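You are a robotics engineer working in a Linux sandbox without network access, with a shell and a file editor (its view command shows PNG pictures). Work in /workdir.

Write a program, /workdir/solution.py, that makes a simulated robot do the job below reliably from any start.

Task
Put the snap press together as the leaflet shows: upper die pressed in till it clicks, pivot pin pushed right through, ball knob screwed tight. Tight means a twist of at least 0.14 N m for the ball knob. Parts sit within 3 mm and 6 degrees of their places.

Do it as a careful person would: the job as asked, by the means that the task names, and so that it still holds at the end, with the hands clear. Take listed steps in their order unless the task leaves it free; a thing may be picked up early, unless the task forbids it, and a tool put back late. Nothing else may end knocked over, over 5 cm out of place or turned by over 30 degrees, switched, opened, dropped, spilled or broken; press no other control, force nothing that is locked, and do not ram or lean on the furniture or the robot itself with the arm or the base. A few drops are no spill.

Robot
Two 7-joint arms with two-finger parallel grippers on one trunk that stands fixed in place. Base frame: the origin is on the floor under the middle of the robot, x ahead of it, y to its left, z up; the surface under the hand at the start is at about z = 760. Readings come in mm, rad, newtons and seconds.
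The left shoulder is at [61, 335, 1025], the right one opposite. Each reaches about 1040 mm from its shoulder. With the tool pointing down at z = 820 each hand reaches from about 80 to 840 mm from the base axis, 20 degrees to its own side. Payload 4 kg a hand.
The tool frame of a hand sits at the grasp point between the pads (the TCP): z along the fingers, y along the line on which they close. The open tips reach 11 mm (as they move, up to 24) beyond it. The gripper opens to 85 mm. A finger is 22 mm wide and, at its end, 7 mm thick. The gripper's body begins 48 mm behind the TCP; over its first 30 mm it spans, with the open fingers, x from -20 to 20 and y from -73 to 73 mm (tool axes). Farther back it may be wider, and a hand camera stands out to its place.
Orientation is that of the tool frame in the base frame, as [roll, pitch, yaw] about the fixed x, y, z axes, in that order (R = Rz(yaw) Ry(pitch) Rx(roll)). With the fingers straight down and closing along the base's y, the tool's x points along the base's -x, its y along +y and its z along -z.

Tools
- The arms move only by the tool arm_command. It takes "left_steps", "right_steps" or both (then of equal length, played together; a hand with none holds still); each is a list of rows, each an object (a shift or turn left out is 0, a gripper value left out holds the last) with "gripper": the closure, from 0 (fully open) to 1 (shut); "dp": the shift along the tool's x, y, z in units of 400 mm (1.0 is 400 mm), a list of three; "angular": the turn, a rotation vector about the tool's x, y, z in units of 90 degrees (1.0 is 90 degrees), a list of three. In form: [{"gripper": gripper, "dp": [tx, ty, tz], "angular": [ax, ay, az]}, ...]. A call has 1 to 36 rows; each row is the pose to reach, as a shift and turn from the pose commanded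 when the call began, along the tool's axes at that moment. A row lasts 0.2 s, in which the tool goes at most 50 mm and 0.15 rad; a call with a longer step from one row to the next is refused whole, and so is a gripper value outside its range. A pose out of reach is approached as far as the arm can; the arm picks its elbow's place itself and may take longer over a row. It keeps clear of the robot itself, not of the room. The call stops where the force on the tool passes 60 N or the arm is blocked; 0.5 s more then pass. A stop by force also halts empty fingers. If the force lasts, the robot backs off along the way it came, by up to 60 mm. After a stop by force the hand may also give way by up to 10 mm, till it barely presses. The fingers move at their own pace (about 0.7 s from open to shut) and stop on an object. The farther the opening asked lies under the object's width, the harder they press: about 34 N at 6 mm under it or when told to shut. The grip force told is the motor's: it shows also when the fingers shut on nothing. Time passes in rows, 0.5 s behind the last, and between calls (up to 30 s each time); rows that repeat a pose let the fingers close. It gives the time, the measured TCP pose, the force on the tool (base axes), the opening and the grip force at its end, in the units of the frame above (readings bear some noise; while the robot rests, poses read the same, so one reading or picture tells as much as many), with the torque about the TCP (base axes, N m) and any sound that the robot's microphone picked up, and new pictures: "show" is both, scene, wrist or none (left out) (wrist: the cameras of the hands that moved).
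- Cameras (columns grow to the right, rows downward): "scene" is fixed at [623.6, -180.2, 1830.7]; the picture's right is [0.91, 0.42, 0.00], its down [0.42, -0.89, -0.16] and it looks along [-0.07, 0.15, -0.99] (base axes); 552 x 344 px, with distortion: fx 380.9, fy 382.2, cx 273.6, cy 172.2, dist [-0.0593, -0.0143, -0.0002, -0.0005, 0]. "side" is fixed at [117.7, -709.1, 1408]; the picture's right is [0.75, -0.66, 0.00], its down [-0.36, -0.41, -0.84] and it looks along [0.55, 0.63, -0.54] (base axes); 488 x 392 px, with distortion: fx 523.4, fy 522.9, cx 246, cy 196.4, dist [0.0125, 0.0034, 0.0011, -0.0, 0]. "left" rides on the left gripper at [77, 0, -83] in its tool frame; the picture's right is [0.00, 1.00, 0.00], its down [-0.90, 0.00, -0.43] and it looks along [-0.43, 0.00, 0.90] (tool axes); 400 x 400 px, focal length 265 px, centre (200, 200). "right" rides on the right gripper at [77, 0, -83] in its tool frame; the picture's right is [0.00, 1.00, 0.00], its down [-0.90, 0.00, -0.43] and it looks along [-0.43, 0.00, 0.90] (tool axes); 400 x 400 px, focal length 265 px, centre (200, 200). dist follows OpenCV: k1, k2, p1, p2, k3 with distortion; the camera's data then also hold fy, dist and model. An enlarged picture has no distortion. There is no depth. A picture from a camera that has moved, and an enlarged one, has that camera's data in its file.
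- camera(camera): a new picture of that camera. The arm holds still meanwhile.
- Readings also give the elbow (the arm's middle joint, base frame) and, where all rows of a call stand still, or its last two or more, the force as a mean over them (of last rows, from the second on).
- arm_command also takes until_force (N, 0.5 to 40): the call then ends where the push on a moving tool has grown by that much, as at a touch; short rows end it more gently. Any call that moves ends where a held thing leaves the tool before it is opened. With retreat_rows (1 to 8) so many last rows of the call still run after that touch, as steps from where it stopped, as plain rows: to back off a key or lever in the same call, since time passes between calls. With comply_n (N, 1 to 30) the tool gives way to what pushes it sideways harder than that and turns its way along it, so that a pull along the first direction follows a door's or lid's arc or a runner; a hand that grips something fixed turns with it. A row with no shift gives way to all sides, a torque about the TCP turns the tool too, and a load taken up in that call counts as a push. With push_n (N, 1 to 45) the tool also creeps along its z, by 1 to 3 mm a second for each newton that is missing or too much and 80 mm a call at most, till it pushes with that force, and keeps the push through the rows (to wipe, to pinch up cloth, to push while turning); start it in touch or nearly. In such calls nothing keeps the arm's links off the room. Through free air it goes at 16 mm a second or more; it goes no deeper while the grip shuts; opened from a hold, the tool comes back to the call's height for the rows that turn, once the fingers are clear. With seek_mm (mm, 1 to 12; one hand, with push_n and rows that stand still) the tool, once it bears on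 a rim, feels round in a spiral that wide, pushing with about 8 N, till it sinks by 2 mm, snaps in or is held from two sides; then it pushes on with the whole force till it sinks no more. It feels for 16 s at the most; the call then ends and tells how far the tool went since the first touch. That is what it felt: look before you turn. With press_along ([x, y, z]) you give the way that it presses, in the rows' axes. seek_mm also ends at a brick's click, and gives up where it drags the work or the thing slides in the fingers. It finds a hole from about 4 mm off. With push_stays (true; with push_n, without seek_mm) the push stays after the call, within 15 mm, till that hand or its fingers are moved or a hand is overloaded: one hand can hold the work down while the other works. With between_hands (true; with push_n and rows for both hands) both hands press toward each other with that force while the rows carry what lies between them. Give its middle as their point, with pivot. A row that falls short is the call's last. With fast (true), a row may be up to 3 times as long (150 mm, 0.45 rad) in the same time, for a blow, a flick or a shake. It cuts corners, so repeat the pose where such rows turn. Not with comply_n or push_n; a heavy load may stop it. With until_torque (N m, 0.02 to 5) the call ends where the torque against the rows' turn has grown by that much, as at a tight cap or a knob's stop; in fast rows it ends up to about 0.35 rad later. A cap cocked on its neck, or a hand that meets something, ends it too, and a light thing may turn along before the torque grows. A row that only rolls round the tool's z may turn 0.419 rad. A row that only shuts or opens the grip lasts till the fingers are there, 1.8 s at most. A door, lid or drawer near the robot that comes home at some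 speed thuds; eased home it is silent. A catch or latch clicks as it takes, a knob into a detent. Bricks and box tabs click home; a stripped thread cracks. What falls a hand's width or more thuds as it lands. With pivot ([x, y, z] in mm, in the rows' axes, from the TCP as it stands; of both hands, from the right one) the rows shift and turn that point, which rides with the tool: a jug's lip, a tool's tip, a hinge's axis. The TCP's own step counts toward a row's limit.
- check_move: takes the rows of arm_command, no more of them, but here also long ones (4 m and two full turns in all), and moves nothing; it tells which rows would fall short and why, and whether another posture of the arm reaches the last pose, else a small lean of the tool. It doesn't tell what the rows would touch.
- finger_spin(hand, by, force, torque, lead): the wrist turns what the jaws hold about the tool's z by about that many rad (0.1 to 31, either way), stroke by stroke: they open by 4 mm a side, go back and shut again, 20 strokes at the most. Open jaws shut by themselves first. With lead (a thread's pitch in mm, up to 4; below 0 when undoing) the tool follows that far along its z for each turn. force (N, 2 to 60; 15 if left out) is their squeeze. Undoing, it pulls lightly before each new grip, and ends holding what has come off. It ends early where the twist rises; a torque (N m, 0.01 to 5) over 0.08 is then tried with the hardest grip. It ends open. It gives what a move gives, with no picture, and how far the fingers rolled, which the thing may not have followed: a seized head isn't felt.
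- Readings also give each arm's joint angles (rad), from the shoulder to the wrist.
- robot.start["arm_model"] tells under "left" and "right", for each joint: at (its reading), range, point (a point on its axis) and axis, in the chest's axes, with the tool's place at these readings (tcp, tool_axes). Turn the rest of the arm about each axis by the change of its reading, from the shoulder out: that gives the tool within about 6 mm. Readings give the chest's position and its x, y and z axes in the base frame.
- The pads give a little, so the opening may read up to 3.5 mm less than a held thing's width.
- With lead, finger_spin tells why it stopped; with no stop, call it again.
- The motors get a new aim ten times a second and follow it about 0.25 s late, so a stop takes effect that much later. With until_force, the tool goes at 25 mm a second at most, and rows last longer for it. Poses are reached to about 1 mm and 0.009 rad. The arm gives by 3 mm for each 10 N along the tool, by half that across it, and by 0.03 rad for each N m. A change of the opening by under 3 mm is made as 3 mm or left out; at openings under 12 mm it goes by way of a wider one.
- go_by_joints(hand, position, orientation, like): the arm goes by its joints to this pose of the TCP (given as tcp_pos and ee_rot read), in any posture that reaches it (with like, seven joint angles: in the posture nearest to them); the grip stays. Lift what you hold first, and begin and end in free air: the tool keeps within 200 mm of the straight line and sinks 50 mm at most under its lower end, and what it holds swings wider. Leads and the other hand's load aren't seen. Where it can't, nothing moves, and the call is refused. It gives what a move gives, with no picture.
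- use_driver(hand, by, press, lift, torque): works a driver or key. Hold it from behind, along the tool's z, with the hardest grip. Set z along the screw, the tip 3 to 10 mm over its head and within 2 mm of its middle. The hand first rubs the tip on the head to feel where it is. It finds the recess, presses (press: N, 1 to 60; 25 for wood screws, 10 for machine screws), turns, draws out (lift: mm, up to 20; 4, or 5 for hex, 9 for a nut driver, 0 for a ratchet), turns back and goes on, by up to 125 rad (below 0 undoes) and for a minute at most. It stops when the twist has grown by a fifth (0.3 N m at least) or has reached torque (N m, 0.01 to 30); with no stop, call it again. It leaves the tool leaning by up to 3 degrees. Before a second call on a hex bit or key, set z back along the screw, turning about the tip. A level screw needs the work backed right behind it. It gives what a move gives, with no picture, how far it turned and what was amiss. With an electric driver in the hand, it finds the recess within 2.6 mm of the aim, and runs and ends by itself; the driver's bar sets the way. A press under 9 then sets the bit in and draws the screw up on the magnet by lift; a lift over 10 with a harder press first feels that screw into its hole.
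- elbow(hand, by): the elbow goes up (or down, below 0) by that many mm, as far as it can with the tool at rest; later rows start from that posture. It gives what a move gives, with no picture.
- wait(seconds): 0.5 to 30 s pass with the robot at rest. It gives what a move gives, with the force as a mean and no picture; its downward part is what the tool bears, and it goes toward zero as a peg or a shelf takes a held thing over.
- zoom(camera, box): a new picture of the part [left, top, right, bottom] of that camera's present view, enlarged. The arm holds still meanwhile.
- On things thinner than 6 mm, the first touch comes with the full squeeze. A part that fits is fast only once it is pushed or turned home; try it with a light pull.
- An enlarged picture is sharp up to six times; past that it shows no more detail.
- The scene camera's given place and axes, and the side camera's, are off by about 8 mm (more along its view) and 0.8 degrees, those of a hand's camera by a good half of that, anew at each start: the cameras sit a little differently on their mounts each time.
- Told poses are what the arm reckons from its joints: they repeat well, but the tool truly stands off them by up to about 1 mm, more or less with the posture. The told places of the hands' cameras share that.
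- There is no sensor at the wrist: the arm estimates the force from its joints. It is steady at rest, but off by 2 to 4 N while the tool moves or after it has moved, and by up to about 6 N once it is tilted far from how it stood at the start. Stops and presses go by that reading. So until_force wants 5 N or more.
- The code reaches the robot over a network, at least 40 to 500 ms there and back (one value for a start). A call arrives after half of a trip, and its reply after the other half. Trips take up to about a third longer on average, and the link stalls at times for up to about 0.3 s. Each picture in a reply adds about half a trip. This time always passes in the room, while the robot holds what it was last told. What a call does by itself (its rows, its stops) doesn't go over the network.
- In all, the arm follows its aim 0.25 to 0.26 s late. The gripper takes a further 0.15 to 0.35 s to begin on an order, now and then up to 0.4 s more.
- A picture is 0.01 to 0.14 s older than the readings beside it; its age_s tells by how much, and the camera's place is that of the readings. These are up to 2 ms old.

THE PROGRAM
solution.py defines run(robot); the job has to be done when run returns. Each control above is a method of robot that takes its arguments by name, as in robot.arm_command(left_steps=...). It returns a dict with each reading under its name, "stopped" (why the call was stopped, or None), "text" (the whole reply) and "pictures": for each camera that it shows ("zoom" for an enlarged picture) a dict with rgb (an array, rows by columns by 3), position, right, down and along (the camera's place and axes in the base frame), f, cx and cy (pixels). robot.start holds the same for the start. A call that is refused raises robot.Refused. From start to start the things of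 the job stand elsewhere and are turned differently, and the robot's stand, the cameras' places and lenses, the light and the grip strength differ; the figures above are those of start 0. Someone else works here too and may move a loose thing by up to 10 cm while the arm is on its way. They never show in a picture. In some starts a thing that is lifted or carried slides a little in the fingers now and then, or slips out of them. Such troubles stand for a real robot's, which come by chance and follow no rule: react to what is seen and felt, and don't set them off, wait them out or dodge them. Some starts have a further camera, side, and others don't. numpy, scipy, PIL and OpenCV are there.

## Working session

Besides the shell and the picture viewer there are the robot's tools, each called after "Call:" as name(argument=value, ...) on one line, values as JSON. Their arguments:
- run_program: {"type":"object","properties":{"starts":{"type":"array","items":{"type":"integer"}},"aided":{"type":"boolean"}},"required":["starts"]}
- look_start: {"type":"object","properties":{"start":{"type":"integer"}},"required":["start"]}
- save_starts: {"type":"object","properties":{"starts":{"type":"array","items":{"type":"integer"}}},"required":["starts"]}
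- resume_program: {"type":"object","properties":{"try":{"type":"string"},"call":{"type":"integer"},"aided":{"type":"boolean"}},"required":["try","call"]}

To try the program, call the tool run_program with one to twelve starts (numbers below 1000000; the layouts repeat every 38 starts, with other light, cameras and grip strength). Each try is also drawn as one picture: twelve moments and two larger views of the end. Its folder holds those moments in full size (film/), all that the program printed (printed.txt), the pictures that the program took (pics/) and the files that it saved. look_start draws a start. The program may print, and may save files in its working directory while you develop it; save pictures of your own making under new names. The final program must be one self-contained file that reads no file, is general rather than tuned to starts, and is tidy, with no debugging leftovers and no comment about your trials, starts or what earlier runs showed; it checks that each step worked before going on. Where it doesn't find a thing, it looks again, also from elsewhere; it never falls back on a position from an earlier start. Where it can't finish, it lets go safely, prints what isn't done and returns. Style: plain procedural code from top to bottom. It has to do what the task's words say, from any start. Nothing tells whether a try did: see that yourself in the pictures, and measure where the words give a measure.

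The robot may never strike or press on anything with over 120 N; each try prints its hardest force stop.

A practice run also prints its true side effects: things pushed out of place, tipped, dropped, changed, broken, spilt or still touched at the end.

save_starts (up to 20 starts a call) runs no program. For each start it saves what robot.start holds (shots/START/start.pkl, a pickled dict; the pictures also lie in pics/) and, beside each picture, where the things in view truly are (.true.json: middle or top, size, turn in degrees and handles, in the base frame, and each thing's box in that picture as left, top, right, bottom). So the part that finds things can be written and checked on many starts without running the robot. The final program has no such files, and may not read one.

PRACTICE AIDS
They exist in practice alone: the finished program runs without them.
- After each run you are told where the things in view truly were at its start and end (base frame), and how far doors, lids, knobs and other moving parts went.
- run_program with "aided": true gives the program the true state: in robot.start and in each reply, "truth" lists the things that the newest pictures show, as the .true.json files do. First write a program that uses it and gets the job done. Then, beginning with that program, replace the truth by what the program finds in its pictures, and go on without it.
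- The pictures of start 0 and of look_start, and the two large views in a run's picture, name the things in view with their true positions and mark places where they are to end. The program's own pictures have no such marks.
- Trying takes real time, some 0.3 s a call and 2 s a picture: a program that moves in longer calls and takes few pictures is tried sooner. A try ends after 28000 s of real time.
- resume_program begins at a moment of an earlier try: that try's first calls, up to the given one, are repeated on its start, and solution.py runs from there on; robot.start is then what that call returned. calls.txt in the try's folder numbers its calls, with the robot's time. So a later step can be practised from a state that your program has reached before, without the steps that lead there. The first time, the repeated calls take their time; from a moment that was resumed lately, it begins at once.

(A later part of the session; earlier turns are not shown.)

View /tmp/m.png

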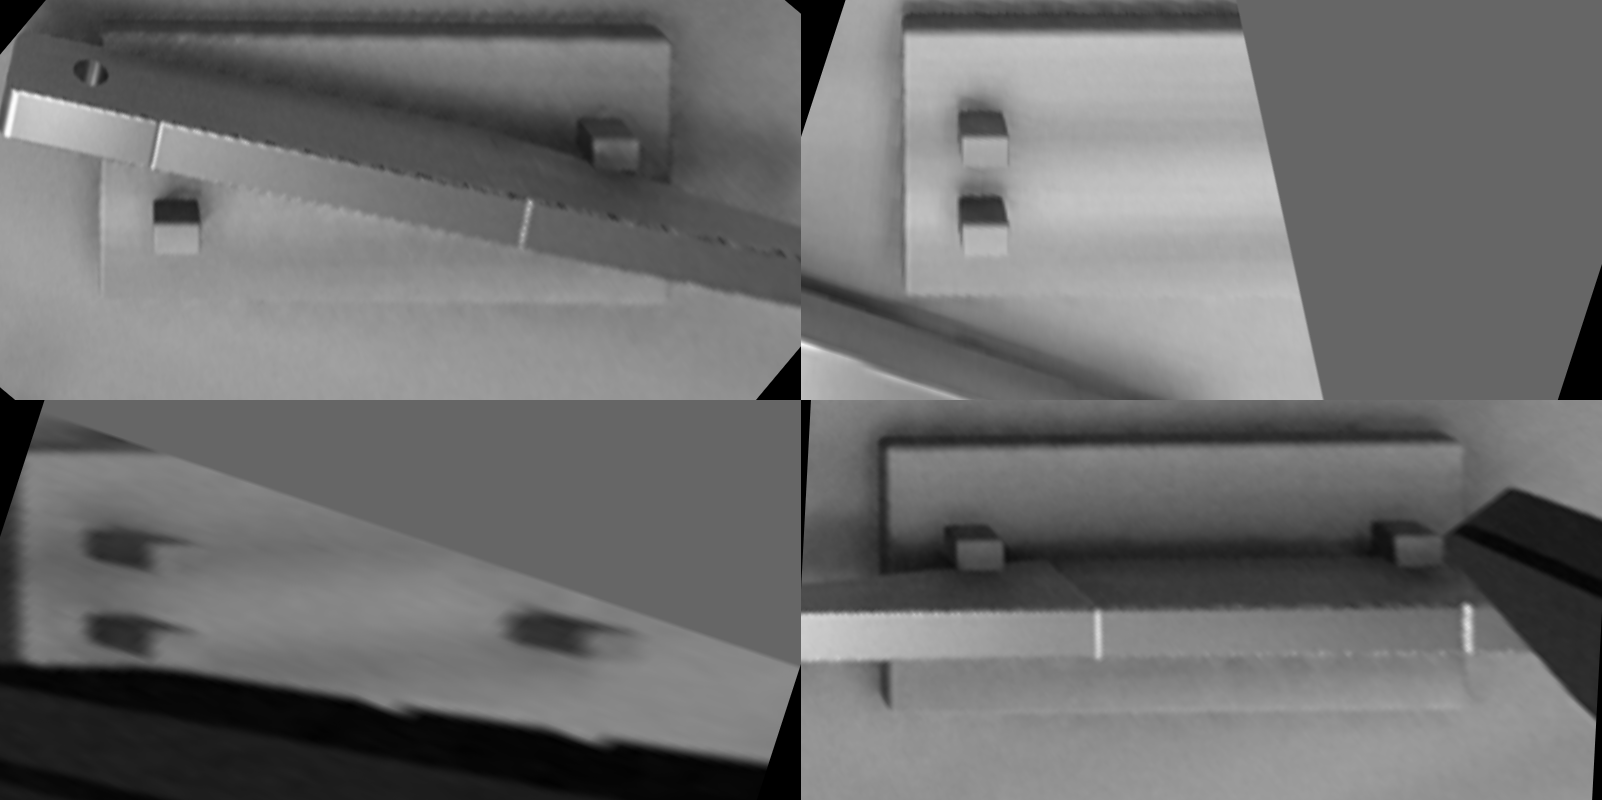

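```bash
cd /workdir/dev; wc -l p*.py dbg.py b.sh; cat b.sh; cat p1_shapes.py p2_arm.py
```

```text
  192 p1_shapes.py
  377 p2_arm.py
  139 p3a_take.py
  360 p3b_see.py
  191 p3c_find.py
  181 p4_plan.py
  370 p5_job.py
  108 dbg.py
    8 b.sh
 1926 total
#!/bin/bash
# b.sh            : development build;  b.sh RUN CALL : build that resumes from runs/RUN/state_CALL.pkl;  b.sh final
cd /workdir/dev; F="p1_shapes.py p2_arm.py p3a_take.py p3b_see.py p3c_find.py p4_plan.py p5_job.py"
if [ "$1" = final ]; then cat $F > ../solution.py; exit; fi
cat $F dbg.py > ../solution.py
if [ -n "$1" ]; then echo "STATE = '$(base64 -w0 ../runs/$1/state_$2.pkl)'; CALL = $2" >> ../solution.py; fi
if [ -n "$3" ]; then cat $3 >> ../solution.py; fi
python3 -m pyflakes ../solution.py 2>/dev/null; python3 -c "exec(open('../solution.py').read())"
"""Put the snap press together as its leaflet shows.

Poses are 4 x 4 matrices, lengths are in mm. Every thing is a few convex solids; the same
solids serve to find it in the pictures and to keep the arms clear of it.
"""
import itertools

import cv2
import numpy as np
from scipy.sparse.csgraph import dijkstra
from scipy.spatial import ConvexHull
from scipy.spatial.distance import cdist
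from scipy.spatial.transform import Rotation

TABLE = 760.0
HANDS = ("left", "right")
OTHER = {"left": "right", "right": "left"}
SIDE = {"left": 1, "right": -1}

link = {}      # the robot and its newest readings
arms = {}      # hand -> its kinematic model
eyes = {}      # camera -> correction of its told pose
things = {}    # name -> pose of each thing that stands on the table
fitted = {}    # name -> pose, in the frame's axes, of each part that is in the press
held = {}      # hand -> (name, pose in the tool's axes, width between the pads)
chance = np.random.default_rng(0)


class Setback(Exception):
    """A step went amiss and has to be taken up again."""


# ---------------------------------------------------------------- poses

inv = np.linalg.inv
norm = np.linalg.norm


def shift(x=0.0, y=0.0, z=0.0):
    pose = np.eye(4)
    pose[:3, 3] = x, y, z
    return pose


def spin(vector):
    pose = np.eye(4)
    pose[:3, :3] = Rotation.from_rotvec(vector).as_matrix()
    return pose


def turn(axis, degrees):
    return spin(np.eye(3)["xyz".index(axis)] * np.radians(degrees))


def unit(vector):
    return vector / norm(vector, axis=-1, keepdims=True)


def placed(pose, points):
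    """The points, carried by a pose or by each of a stack of poses."""
    return np.asarray(points, float) @ pose[..., :3, :3].swapaxes(-1, -2) + pose[..., None, :3, 3]


def rotation_of(pose):
    return Rotation.from_matrix(pose[..., :3, :3]).as_rotvec()


def heading(pose):
    return np.degrees(np.arctan2(pose[1, 0], pose[0, 0]))


def degrees_between(a, b):
    return np.degrees(np.arccos(np.clip(np.sum(a * b, -1), -1, 1)))


def raised(pose, height):
    return shift(z=height) @ pose


# ---------------------------------------------------------------- shapes

DIAGONALS = unit(np.array([d for d in itertools.product((-1.0, 0, 1), repeat=3) if any(d)]))
UP = (0, 0, 1)


def circle(radius, z, count=36):
    angle = np.arange(count) * 2 * np.pi / count
    return np.c_[radius * np.cos(angle), radius * np.sin(angle), np.full(count, float(z))]


def lathe(*profile, count=36):
    return np.vstack([circle(radius, z, count) for radius, z in profile])


def grid(xs, ys, zs):
    return np.array(list(itertools.product(*map(np.atleast_1d, (xs, ys, zs)))), float)


def oblong(x0, x1, y0, y1, z):
    return np.array([(x0, y0, z), (x1, y0, z), (x1, y1, z), (x0, y1, z)], float)


def slab(core, radius, z0, z1, fillet):
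    """A polygon grown by radius and drawn out along z, with rounded rims."""
    profile = [(radius - fillet * (1 - np.cos(a)), z) for a in np.radians([0, 30, 60, 90])
               for z in (z0 + fillet * (1 - np.sin(a)), z1 - fillet * (1 - np.sin(a)))]
    core = np.c_[np.array(core, float)[:, :2], np.zeros(len(core))]
    return (core[:, None] + lathe(*profile, count=24)).reshape(-1, 3)


def on_edge(points):
    """A shape drawn in x and y, stood up into x and z."""
    return points[:, [0, 2, 1]]


def solid(points):
    hull = ConvexHull(points)
    points = points[hull.vertices]
    normals = unit(np.unique(np.r_[hull.equations[:, :3], DIAGONALS].round(2), axis=0))
    low, high = points.min(0), points.max(0)
    return {"points": points, "normals": normals, "reach": (points @ normals.T).max(0), "low": low, "high": high,
            "middle": np.r_[(low + high) / 2, 1], "radius": norm(points - (low + high) / 2, axis=1).max()}


def shape(solids, lines=()):
    """Convex solids, and closed lines (with the way that they face) that show on them."""
    return {"solids": [solid(points) for points in solids], "lines": lines}


# The frame's origin is on the table under the ram; x points to the column, -y to the pin's head.
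ANVIL, GUIDE_TOP, FORK_FLOOR, FORK_TOP, CHEEK = 39.5, 151.8, 197.0, 223.0, 16.0
PIVOT = np.array([85.3, 0, 208.2])
STUD = -184.8
COLUMN_CORES = ([(19, 116.8), (75, 109), (75, 155.9), (19, 148.8)],
                [(59.3, 160), (65.6, 194), (108.3, 194), (111.6, 123), (69, 94), (55, 113)],
                [(68.5, 110), (71.5, 19), (123.7, 19), (111, 127)], [(56, 19), (75, 43), (90, 19)])
CHEEK_CORE = oblong(68.7, 107.4, 200.6, 219.4, 0)
LEVER_SIDE = np.array([(19, 11, 0), (19, -10.5, 0), (-105, -10.5, 0), (-178, 0, 0), (-178, 11, 0)], float)
BALL = [(17.8 * np.cos(a), 19 + 17.8 * np.sin(a)) for a in np.radians(np.linspace(-30, 88, 11))]

SHAPES = {
    "frame": shape(
        [slab(oblong(-52.5, 112.8, -27.6, 27.6, 0), 22.3, 1.6, 19.2, 3.4),
         lathe((21.8, 19.2), (17.9, ANVIL)),
         slab(oblong(-12.6, 12.6, -12.6, 12.6, 0), 8.3, 112.2, GUIDE_TOP, 1.5),
         lathe((20.75, GUIDE_TOP), (20.75, 155), (20.25, 155.5)),
         *[on_edge(slab(core, 3, -15.8, 15.8, 3)) for core in COLUMN_CORES],
         on_edge(slab(CHEEK_CORE, 3.6, 7, CHEEK, 0.5)),
         on_edge(slab(CHEEK_CORE, 3.6, -CHEEK, -7, 0.5))],
        [(circle(4.7, ANVIL), UP), (circle(17.6, ANVIL), UP), (circle(17.9, 155.5), UP),
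         (oblong(-8.4, 8.4, -8.4, 8.4, GUIDE_TOP), UP),
         (on_edge(circle(4.4, CHEEK)) + PIVOT, (0, 1, 0)), (on_edge(circle(4.4, -CHEEK)) + PIVOT, (0, -1, 0))]),
    "lower die": shape([lathe((11.5, 14.3), (11.9, 14.7), (11.9, 30.6), (11.5, 31)), lathe((4, 0), (4.7, 0.8), (4.7, 14.3))],
                       [(circle(11.5, 31), UP)]),
    "spring": shape([lathe((14.3, 0), (15.6, 1.3), (15.6, 30.7), (14.3, 32))]),
    "ram": shape([lathe((15, 80), (16.5, 81.5), (16.5, 90.2), (13.7, 93)),
                  np.r_[grid((-7.9, 7.9), (-7.9, 7.9), (2.5, 80)), oblong(-6, 6, -6, 6, 0)]],
                 [(circle(14.6, 93), UP)] + [(grid(7.9 * x, 7.9 * y, (2.5, 80)), (0.4 * x, 0.4 * y, 0)) for x in (-1, 1) for y in (-1, 1)]),
    "upper die": shape([lathe((10.3, 0), (11, 0.7), (11, 14.8), (10.5, 15.3)), lathe((4, 15.3), (4, 23), (2.8, 24.5))],
                       [(circle(10.6, 15.3), UP)]),
    "lever": shape(
        [on_edge(np.r_[LEVER_SIDE + (0, 0, 5.8), LEVER_SIDE - (0, 0, 5.8)]),
         lathe((7.2, 0.5), (8.6, 2), (8.6, 10), (7.6, 11)) + (STUD, 0, 0),
         lathe((3.85, 11), (3.85, 22), (3.1, 23)) + (STUD, 0, 0)],
        [(oblong(-105, -14, -5.6, 5.6, 11), UP), (oblong(-14, 18.5, -5.6, 5.6, 11), UP),
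         (grid((-178, -105), -5.6, 11), UP), (grid((-178, -105), 5.6, 11), UP),
         (on_edge(circle(4.2, 5.8)), (0, 1, 0)), (on_edge(circle(4.2, -5.8)), (0, -1, 0))]),
    "pin": shape([lathe((8.3, 0), (8.95, 0.7), (8.95, 10.9), (7.85, 12)), lathe((2.7, -38), (3.85, -35.3), (3.85, 0))]),
    "knob": shape([lathe((10.5, 0), *BALL)]),
    "rack": shape([slab(oblong(-64, 64, -22, 22, 0), 6, 0, 26, 0.5)], [(oblong(-69.5, 69.5, -27.5, 27.5, 26), UP)]),
    "cradle": shape([grid((-20, 20), (-20, 20), (0, 19))]),
    "leaflet": shape([np.r_[grid((-210, 210), -96, (0, 4)), grid((-210, 210), (54, 58), 265)], grid((-210, 210), (-90, 96), (0, 4))]),
}

SEATS = {
    "lower die": shift(z=25),
    "spring": shift(z=GUIDE_TOP),
    "ram": shift(z=FORK_FLOOR - 93),
    "upper die": shift(z=FORK_FLOOR - 93 - 15.3),
    "lever": shift(*PIVOT),
    "pin": shift(*PIVOT) @ shift(y=-CHEEK) @ turn("x", 90),
    "knob": shift(*PIVOT) @ shift(STUD, 0, 11),
}


def scene(without=()):
    """All that stands on the table, as name -> pose."""
    poses = dict(things)
    poses.update({name: things["frame"] @ pose for name, pose in fitted.items()})
    return {name: pose for name, pose in poses.items() if name not in without}


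# ---------------------------------------------------------------- the robot's body

CAMERA = shift(77, 0, -83) @ turn("y", -25.45) @ turn("z", 90)
DOWN = turn("y", 180)
SWIVELS = np.radians([-40, -20, 0, 15, 30, 45, 60, 72, 84])


def tip(width):
    """How far the fingertips reach beyond the TCP at this opening."""
    return np.sqrt(57 ** 2 - (width / 2 - 5.5) ** 2) - 33


def hand_balls(width):
    """The gripper as balls (x, y, z, radius) in the tool's axes."""
    y, z = width / 2, tip(width)
    knuckle, elbow = np.array([0, y + 23, z - 50]), np.array([0, 56 + width / 11, -66 - width / 4])
    finger = [(grid((-7.5, -2.5, 2.5, 7.5), y + 3.5, z - np.arange(3.5, 36, 5)), 3.5),
              (grid(0, y + 6.7, z - np.arange(11, 40, 6)), 7),
              (grid((-7, 7), y + np.array([7, 15, 23]), z - 46), 7.5),
              (np.linspace(knuckle, elbow, 4)[1:], 14)]
    finger += [(np.linspace((x, y + 7, z - 62), (x, 14, -76), 3), 8) for x in (-11.5, 11.5)]
    body = [(grid(0, (-22, 0, 22), (-69, -88)), 22), (circle(27, -112, 8), 14),
            (grid(0, 0, np.arange(-130, -260, -30)), 42), (grid(-42, (-5, 5), (-95, -112)), 17),
            (grid(82, (-4, 4), -99), 23), (grid(55, 0, -115), 12), (grid(60, (-30, 0, 30), -150), 25)]
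    parts = finger + [(points * (1, -1, 1), radius) for points, radius in finger] + body
    return np.vstack([np.c_[points, np.full(len(points), radius)] for points, radius in parts])


def part_balls(name, pose):
    """A part as small balls along the edges of its solids' boxes."""
    balls = []
    for piece in SHAPES[name]["solids"]:
        low, high = piece["low"], piece["high"]
        radius = min(high - low) / 2
        axes = [np.linspace(a + radius, b - radius, 1 + int((b - a - 1.5 * radius) // radius)) for a, b in zip(low, high)]
        centres = placed(pose, grid(*axes))
        balls.append(np.c_[centres, np.full(len(centres), radius * 1.2)])
    return np.vstack(balls)


def load_arm(model, chest):
    arm = {"at": np.array(model["at"]), "range": np.array(model["range"]), "axis": unit(np.array(model["axis"])),
           "point": np.array(model["point"]) + chest, "tool": shift(*(np.array(model["tcp"]) + chest))}
    arm["tool"][:3, :3] = Rotation.from_matrix(np.array(model["tool_axes"]).T).as_matrix()
    tool, points, axes = (value[0] for value in forward(arm, np.zeros(7)))
    arm.update(shoulder=points[1], lengths=np.diff(np.r_[points[[1, 3, 5], 2], tool[2, 3]]),
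               signs=axes.sum(1).round(), upright=tool[:3, :3])
    return arm


def forward(arm, angles):
    """Tool poses, and points and axes of the joints, for a stack of postures."""
    angles = np.atleast_2d(angles)
    pose = np.tile(np.eye(4), (len(angles), 1, 1))
    points, axes = [], []
    for point, axis, change in zip(arm["point"], arm["axis"], (angles - arm["at"]).T):
        points.append(pose[:, :3, :3] @ point + pose[:, :3, 3])
        axes.append(pose[:, :3, :3] @ axis)
        pose[:, :3, :3] = pose[:, :3, :3] @ Rotation.from_rotvec(change[:, None] * axis).as_matrix()
        pose[:, :3, 3] = points[-1] - pose[:, :3, :3] @ point
    return pose @ arm["tool"], np.stack(points, 1), np.stack(axes, 1)


def exact_posture(hand, pose, angles):
    """The posture next to the given one that puts the tool at the pose."""
    arm = arms[hand]
    for _ in range(12):
        tool, points, axes = (value[0] for value in forward(arm, angles))
        error = np.r_[(pose[:3, 3] - tool[:3, 3]) / 300, rotation_of(pose @ inv(tool))]
        rates = np.c_[np.cross(axes, tool[:3, 3] - points) / 300, axes]
        step = rates @ np.linalg.solve(rates.T @ rates + 1e-3 * np.eye(6), error)
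        angles = np.clip(angles + step / max(1, 2 * abs(step).max()), *(arm["range"] + (0.04, -0.04)).T)
    return angles


def ball_joint(rotation):
    """Both ways to make a rotation from turns about z, y and z."""
    first = np.arctan2(rotation[..., 1, 2], rotation[..., 0, 2])
    second = np.arccos(np.clip(rotation[..., 2, 2], -1, 1))
    third = np.arctan2(rotation[..., 2, 1], -rotation[..., 2, 0])
    other = [first - np.copysign(np.pi, first), -second, third - np.copysign(np.pi, third)]
    return np.stack([first, second, third], -1), np.stack(other, -1)


def all_postures(hand, poses):
    """For each pose: angles [..., swivel, branch, 7], elbows, wrist, and whether it is in reach."""
    arm = arms[hand]
    upper, fore, last = arm["lengths"]
    wrist = (poses[..., :3, 3] - last * poses[..., :3, 2])[..., None, :]
    span = norm(wrist - arm["shoulder"], axis=-1, keepdims=True)
    along = (wrist - arm["shoulder"]) / span
    sideways = unit(np.cross(UP, along))
    out = np.cos(SWIVELS)[:, None] * np.cross(along, sideways) + SIDE[hand] * np.sin(SWIVELS)[:, None] * sideways
    cosine = np.clip((upper ** 2 + span ** 2 - fore ** 2) / (2 * upper * span), -0.9999, 0.9999)
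    u = cosine * along + np.sqrt(1 - cosine ** 2) * out
    elbow = arm["shoulder"] + upper * u
    v = unit(wrist - elbow)
    hinge = np.cross(out, along)
    shoulders = ball_joint(np.stack([np.cross(hinge, u), hinge, u], -1))
    wrists = ball_joint(np.stack([np.cross(hinge, v), hinge, v], -2) @ (poses[..., None, :3, :3] @ arm["upright"].T))
    bend = np.radians(degrees_between(u, v))[..., None]
    angles = np.stack([np.concatenate([s, bend, w], -1) for s in shoulders for w in wrists], -2)
    return angles * arm["signs"], elbow, wrist, span[..., 0, 0] < upper + fore - 6


def arm_balls(hand, elbow, wrist):
    """Upper arm and forearm as balls, with some room to spare."""
    shoulder = arms[hand]["shoulder"]
    centres = [shoulder + (elbow - shoulder) * t for t in (0.4, 0.55, 0.7, 0.85)]
    centres += [elbow + (wrist - elbow) * t for t in (0, 0.2, 0.4, 0.6, 0.8, 1)]
    return np.stack(centres, -2), np.array([62.0] * 5 + [56.0] * 5)


def tool_balls(hand):
    """The gripper as it is now, with what it holds."""
    balls = hand_balls(opening(hand))
    return np.r_[balls, part_balls(*held[hand][:2])] if hand in held else balls


def body_balls(hand, angles, balls):
    tools, points, _ = forward(arms[hand], angles)
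    centres, radii = arm_balls(hand, points[:, 3], points[:, 5])
    return np.concatenate([centres, placed(tools, balls[:, :3])], 1), np.r_[radii, balls[:, 3]]


def room_gap(centres, radii, obstacles, far=40.0):
    """The least gap between each set of balls and the table or the obstacles."""
    points = centres.reshape(-1, 3)
    radii = np.broadcast_to(radii, centres.shape[:-1]).ravel()
    gaps = np.minimum(points[:, 2] - TABLE - radii, far)
    for name, pose in obstacles.items():
        solids = SHAPES[name]["solids"]
        corners = placed(pose, np.vstack([grid(*zip(piece["low"], piece["high"])) for piece in solids]))
        near = np.flatnonzero(points[:, 2] - radii - far < corners[:, 2].max())
        near = near[np.maximum(corners.min(0) - points[near], points[near] - corners.max(0)).max(1) < radii[near] + far]
        local = placed(inv(pose), points[near])
        for piece in solids:
            close = np.maximum(piece["low"] - local, local - piece["high"]).max(1) - radii[near] < gaps[near]
            index = near[close]
            depth = (local[close] @ piece["normals"].T - piece["reach"]).max(1)
            gaps[index] = np.minimum(gaps[index], depth - radii[index])
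    return gaps.reshape(centres.shape[:-1]).min(-1)


def ball_gap(centres, radii, others, far=40.0):
    """The least gap between each set of balls and some other balls (x, y, z, radius)."""
    points = centres.reshape(-1, 3)
    radii = np.broadcast_to(radii, centres.shape[:-1]).ravel()
    gaps = np.full(len(points), far)
    for group in (others[others[:, 3] < 12], others[others[:, 3] >= 12]):
        if len(group):
            low, high = (group[:, :3] - group[:, 3:]).min(0), (group[:, :3] + group[:, 3:]).max(0)
            near = np.flatnonzero(np.maximum(low - points, points - high).max(1) < radii + far)
            gaps[near] = np.minimum(gaps[near], (cdist(points[near], group[:, :3]) - group[:, 3]).min(1) - radii[near])
    return gaps.reshape(centres.shape[:-1]).min(-1)


def robot_balls(hand, other_angles=None):
    """What this hand's arm must keep clear of: the trunk's post, both arms' feet and the other arm."""
    feet = [np.c_[grid(*arms[side]["shoulder"][:2], np.arange(780, 1050, 60)), np.full(5, 58)] for side in HANDS]
    post = np.c_[grid(0, 0, np.arange(780, 1700, 50)), np.full(19, 55)]
    other = OTHER[hand]
    centres, radii = body_balls(other, posture(other) if other_angles is None else other_angles, tool_balls(other))
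    return np.vstack(feet + [post, np.c_[centres[0], radii]])


def wrist_share(poses, elbow, wrist):
    """The largest share of an upright load's moment that a motor of the wrist has to bear."""
    tool_z, forearm = poses[..., None, :3, 2], unit(wrist - elbow)
    axes = np.stack([forearm, unit(np.cross(forearm, tool_z))])
    return abs((axes * np.cross(tool_z, UP)).sum(-1)).max(0)


def best_postures(hand, paths, obstacles, others, heavy=False):
    """For each path of tool poses, its easiest first posture and that one's strain (inf if there is none)."""
    angles, elbow, wrist, in_reach = all_postures(hand, paths)
    low, high = arms[hand]["range"].T
    margin = np.minimum(angles - low, high - angles).min(-1)
    centres, radii = arm_balls(hand, elbow, wrist)
    gap = np.minimum(room_gap(centres, radii, obstacles), ball_gap(centres, radii, others))[..., None]
    strain = (np.maximum(0, 0.5 - margin) * 4 + np.maximum(0, 0.6 - abs(angles[..., 5])) * 4
              + np.maximum(0, 0.75 - angles[..., 3]) * 4 + np.maximum(0, 30 - gap) / 30
              + 0.3 * abs(SWIVELS - 0.3)[:, None] + 0.3 * (angles[..., 1] < 0))
    strain += heavy * 20 * np.maximum(0, wrist_share(paths, elbow, wrist) - 0.5)[..., None]
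    strain[(margin < 0.12) | (gap < 0) | ~in_reach[..., None, None]] = np.inf
    jumps = abs(np.diff(angles, axis=1)).max(-1).max(1, initial=0)
    strain = np.where(jumps < 1.2, strain.max(1) + 0.5 * jumps, np.inf).reshape(len(paths), -1)
    first = angles[:, 0].reshape(len(paths), -1, 7)
    pick = (strain + 0.06 * abs(first - posture(hand)).sum(-1)).argmin(1)
    rows = np.arange(len(paths))
    return first[rows, pick], strain[rows, pick]


# ---------------------------------------------------------------- readings and moves

def call(control, **arguments):
    """Use a control of the robot; note its readings and sounds, and whether a hand has lost its part."""
    reply = getattr(link["robot"], control)(**arguments)
    link.update({key: value for key, value in reply.items() if key.startswith(HANDS)})
    link["heard"] += "".join(line for line in reply["text"].splitlines() if line.startswith("heard"))
    for hand, (name, carried, width) in list(held.items()):
        if opening(hand) < max(width - 5, 3):
            del held[hand]
            things[name] = shift(*middle_of(name, tool(hand) @ carried)[:2]) @ laid(name, LEVEL)
            raise Setback(f"the {name} slipped out of the fingers")
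    return reply


def tool(hand):
    pose = shift(*link[hand + "_tcp_pos"])
    pose[:3, :3] = Rotation.from_euler("xyz", link[hand + "_ee_rot"]).as_matrix()
    return pose


def posture(hand):
    return np.array(link[hand + "_joint angles"])


def opening(hand):
    return link[hand + "_opening"]


def force(hand):
    return np.array(link[hand + "_ft_force"])


def follow(hand, changes, **options):
    """Move the tool through poses given in its own axes, one in each row."""
    rows = [{"dp": list(change[:3, 3] / 400), "angular": list(rotation_of(change) * 2 / np.pi)} for change in changes]
    return call("arm_command", **{hand + "_steps": rows}, **options)


def glide(hand, goal, step, **options):
    """Move the tool straight to the goal, by about step mm a row."""
    change = inv(tool(hand)) @ goal
    way, angle = change[:3, 3], rotation_of(change)
    count = int(np.clip(np.ceil(max(norm(way) / step, norm(angle) / min(0.09, step / 100))), 1, 36))
    return follow(hand, [shift(*way * t) @ spin(angle * t) for t in np.arange(1, count + 1) / count], **options)


def short_of(hand, goal):
    return norm(tool(hand)[:3, 3] - goal[:3, 3])


def settle(hand, goal, within=2.0):
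    """Move straight to the goal through free air, and correct till the tool is there."""
    for _ in range(5):
        if glide(hand, goal, 10)["stopped"]:
            raise Setback(f"the {hand} arm was stopped on its way")
        if short_of(hand, goal) < within and norm(rotation_of(inv(goal) @ tool(hand))) < within / 50:
            return
    if short_of(hand, goal) > within + 3:
        raise Setback(f"the {hand} arm fell short")


def ease(hand, goal, step, limit=8):
    """Move straight to the goal till something resists; gives how far short of it the tool is."""
    for _ in range(4):
        before = short_of(hand, goal)
        if not glide(hand, goal, step, until_force=limit)["stopped"] or not 1.5 < short_of(hand, goal) < before - 3:
            break
    return short_of(hand, goal)


def set_jaws(hand, width):
    call("arm_command", **{hand + "_steps": [{"gripper": float(np.clip(1 - width / 85, 0, 1))}] * 2})
    return opening(hand)


def find_way(hand, start, goal, obstacles):
    """Postures from start to goal between which the arm can swing freely, or None."""
    balls, others = tool_balls(hand), robot_balls(hand)

    def gaps(angles):
        centres, radii = body_balls(hand, angles, balls)
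        return np.minimum(room_gap(centres, radii, obstacles), ball_gap(centres, radii, others))

    ends = np.array([start, goal])
    end_gaps = gaps(ends)

    def free(angles):
        away = abs(angles[:, None] - ends).max(-1)
        return gaps(angles) >= np.minimum(24, (end_gaps - 2 + 40 * away).min(1))

    nodes = [start, goal]
    for angles, pose in zip(ends, forward(arms[hand], ends)[0]):
        nodes += [exact_posture(hand, raised(pose, up) @ shift(z=-back), angles)
                  for up, back in ((70, 0), (0, 70), (160, 30), (280, 0))]
    nodes += list(start + chance.random((70, 1)) * (goal - start) + chance.normal(0, 0.45, (70, 7)))
    nodes = np.clip(nodes, *(arms[hand]["range"] + (0.1, -0.1)).T)
    nodes = np.r_[ends, nodes[2:][free(nodes[2:])]]
    weights = (1.5, 1.5, 1, 1, 0.6, 0.6, 0.3)
    lengths = cdist(nodes * weights, nodes * weights) + 0.1
    cleared = set()
    for _ in range(250):
        before = dijkstra(lengths, indices=1, return_predecessors=True)[1]
        if before[0] < 0:
            break
        way = [0]
        while way[-1] != 1:
            way.append(before[way[-1]])
        for a, b in zip(way, way[1:]):
            if (a, b) not in cleared:
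                if not free(np.linspace(nodes[a], nodes[b], 3 + int(norm((nodes[a] - nodes[b]) * weights) / 0.04))).all():
                    lengths[a, b] = lengths[b, a] = 0
                    break
                cleared.add((a, b))
        else:
            return nodes[way]
    return None


def short_swings(hand, start, goal):
    """Ends of swings so short that the tool's way in each is nearly straight."""
    middle = (start + goal) / 2
    a, b, c = forward(arms[hand], [start, middle, goal])[0][:, :3, 3]
    if norm(b - (a + c) / 2) < 18 and abs(goal - start).max() < 1.6:
        return [goal]
    return short_swings(hand, start, middle) + short_swings(hand, middle, goal)


def travel(hand, pose, angles):
    """Bring the tool to a pose in free air, in the given posture, round all that is in the way."""
    goal = exact_posture(hand, pose, angles)
    for _ in range(4):
        way = find_way(hand, posture(hand), goal, scene())
        if way is None:
            continue
        stops = [stop for a, b in zip(way, way[1:]) for stop in short_swings(hand, a, b)]
        poses = list(forward(arms[hand], stops)[0][:-1]) + [pose]
        try:
            for stop, there in zip(stops, poses):
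                reply = call("go_by_joints", hand=hand, position=list(there[:3, 3]), like=list(stop),
                             orientation=list(Rotation.from_matrix(there[:3, :3]).as_euler("xyz")))
                if reply["stopped"]:
                    break
            else:
                return True
        except link["robot"].Refused:
            continue
    return False


def rate_paths(hand, paths, bodies, obstacles, least, others, heavy=False):
    """Cost (inf if it can't be done) and first posture for each path of tool poses; bodies has the tool's balls at each pose."""
    cost, angles = np.full(len(paths), np.inf), np.zeros((len(paths), 7))
    good = np.flatnonzero(all_postures(hand, paths)[3].all(1))
    gap = np.full(len(paths), np.inf)
    for k, balls in enumerate(bodies):
        centres = placed(paths[good, k], balls[:, :3])
        gap[good] = np.minimum(gap[good], room_gap(centres, balls[:, 3], obstacles, least + 6))
        gap[good] = np.minimum(gap[good], ball_gap(centres, balls[:, 3], others, least + 6))
        good = good[gap[good] > least]
    if len(good):
        angles[good], strain = best_postures(hand, paths[good], obstacles, others, heavy)
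        cost[good] = strain + np.maximum(0, least + 5 - gap[good]) / 3
    return cost, angles


def go_to_best(hand, poses, extra):
    """Travel to the easiest of these poses and open the jaws, if empty, out of the camera's way; gives whether it got to one."""
    balls = tool_balls(hand) if hand in held else hand_balls(85)
    cost, angles = rate_paths(hand, poses[:, None], [balls], scene(), 18, robot_balls(hand))
    cost = cost + extra + 0.1 * abs(angles - posture(hand)).sum(1)
    there = any(travel(hand, poses[best], angles[best]) for best in np.argsort(cost)[:3] if np.isfinite(cost[best]))
    if there and hand not in held and opening(hand) < 80:
        set_jaws(hand, 85)
    return there


def wake(robot):
    link.update(robot.start, robot=robot, heard="")
    for hand in HANDS:
        arms[hand] = load_arm(robot.start["arm_model"][hand], np.array(robot.start["chest position"]))
    eyes.update({camera: np.eye(4) for camera in robot.start["pictures"]})
```

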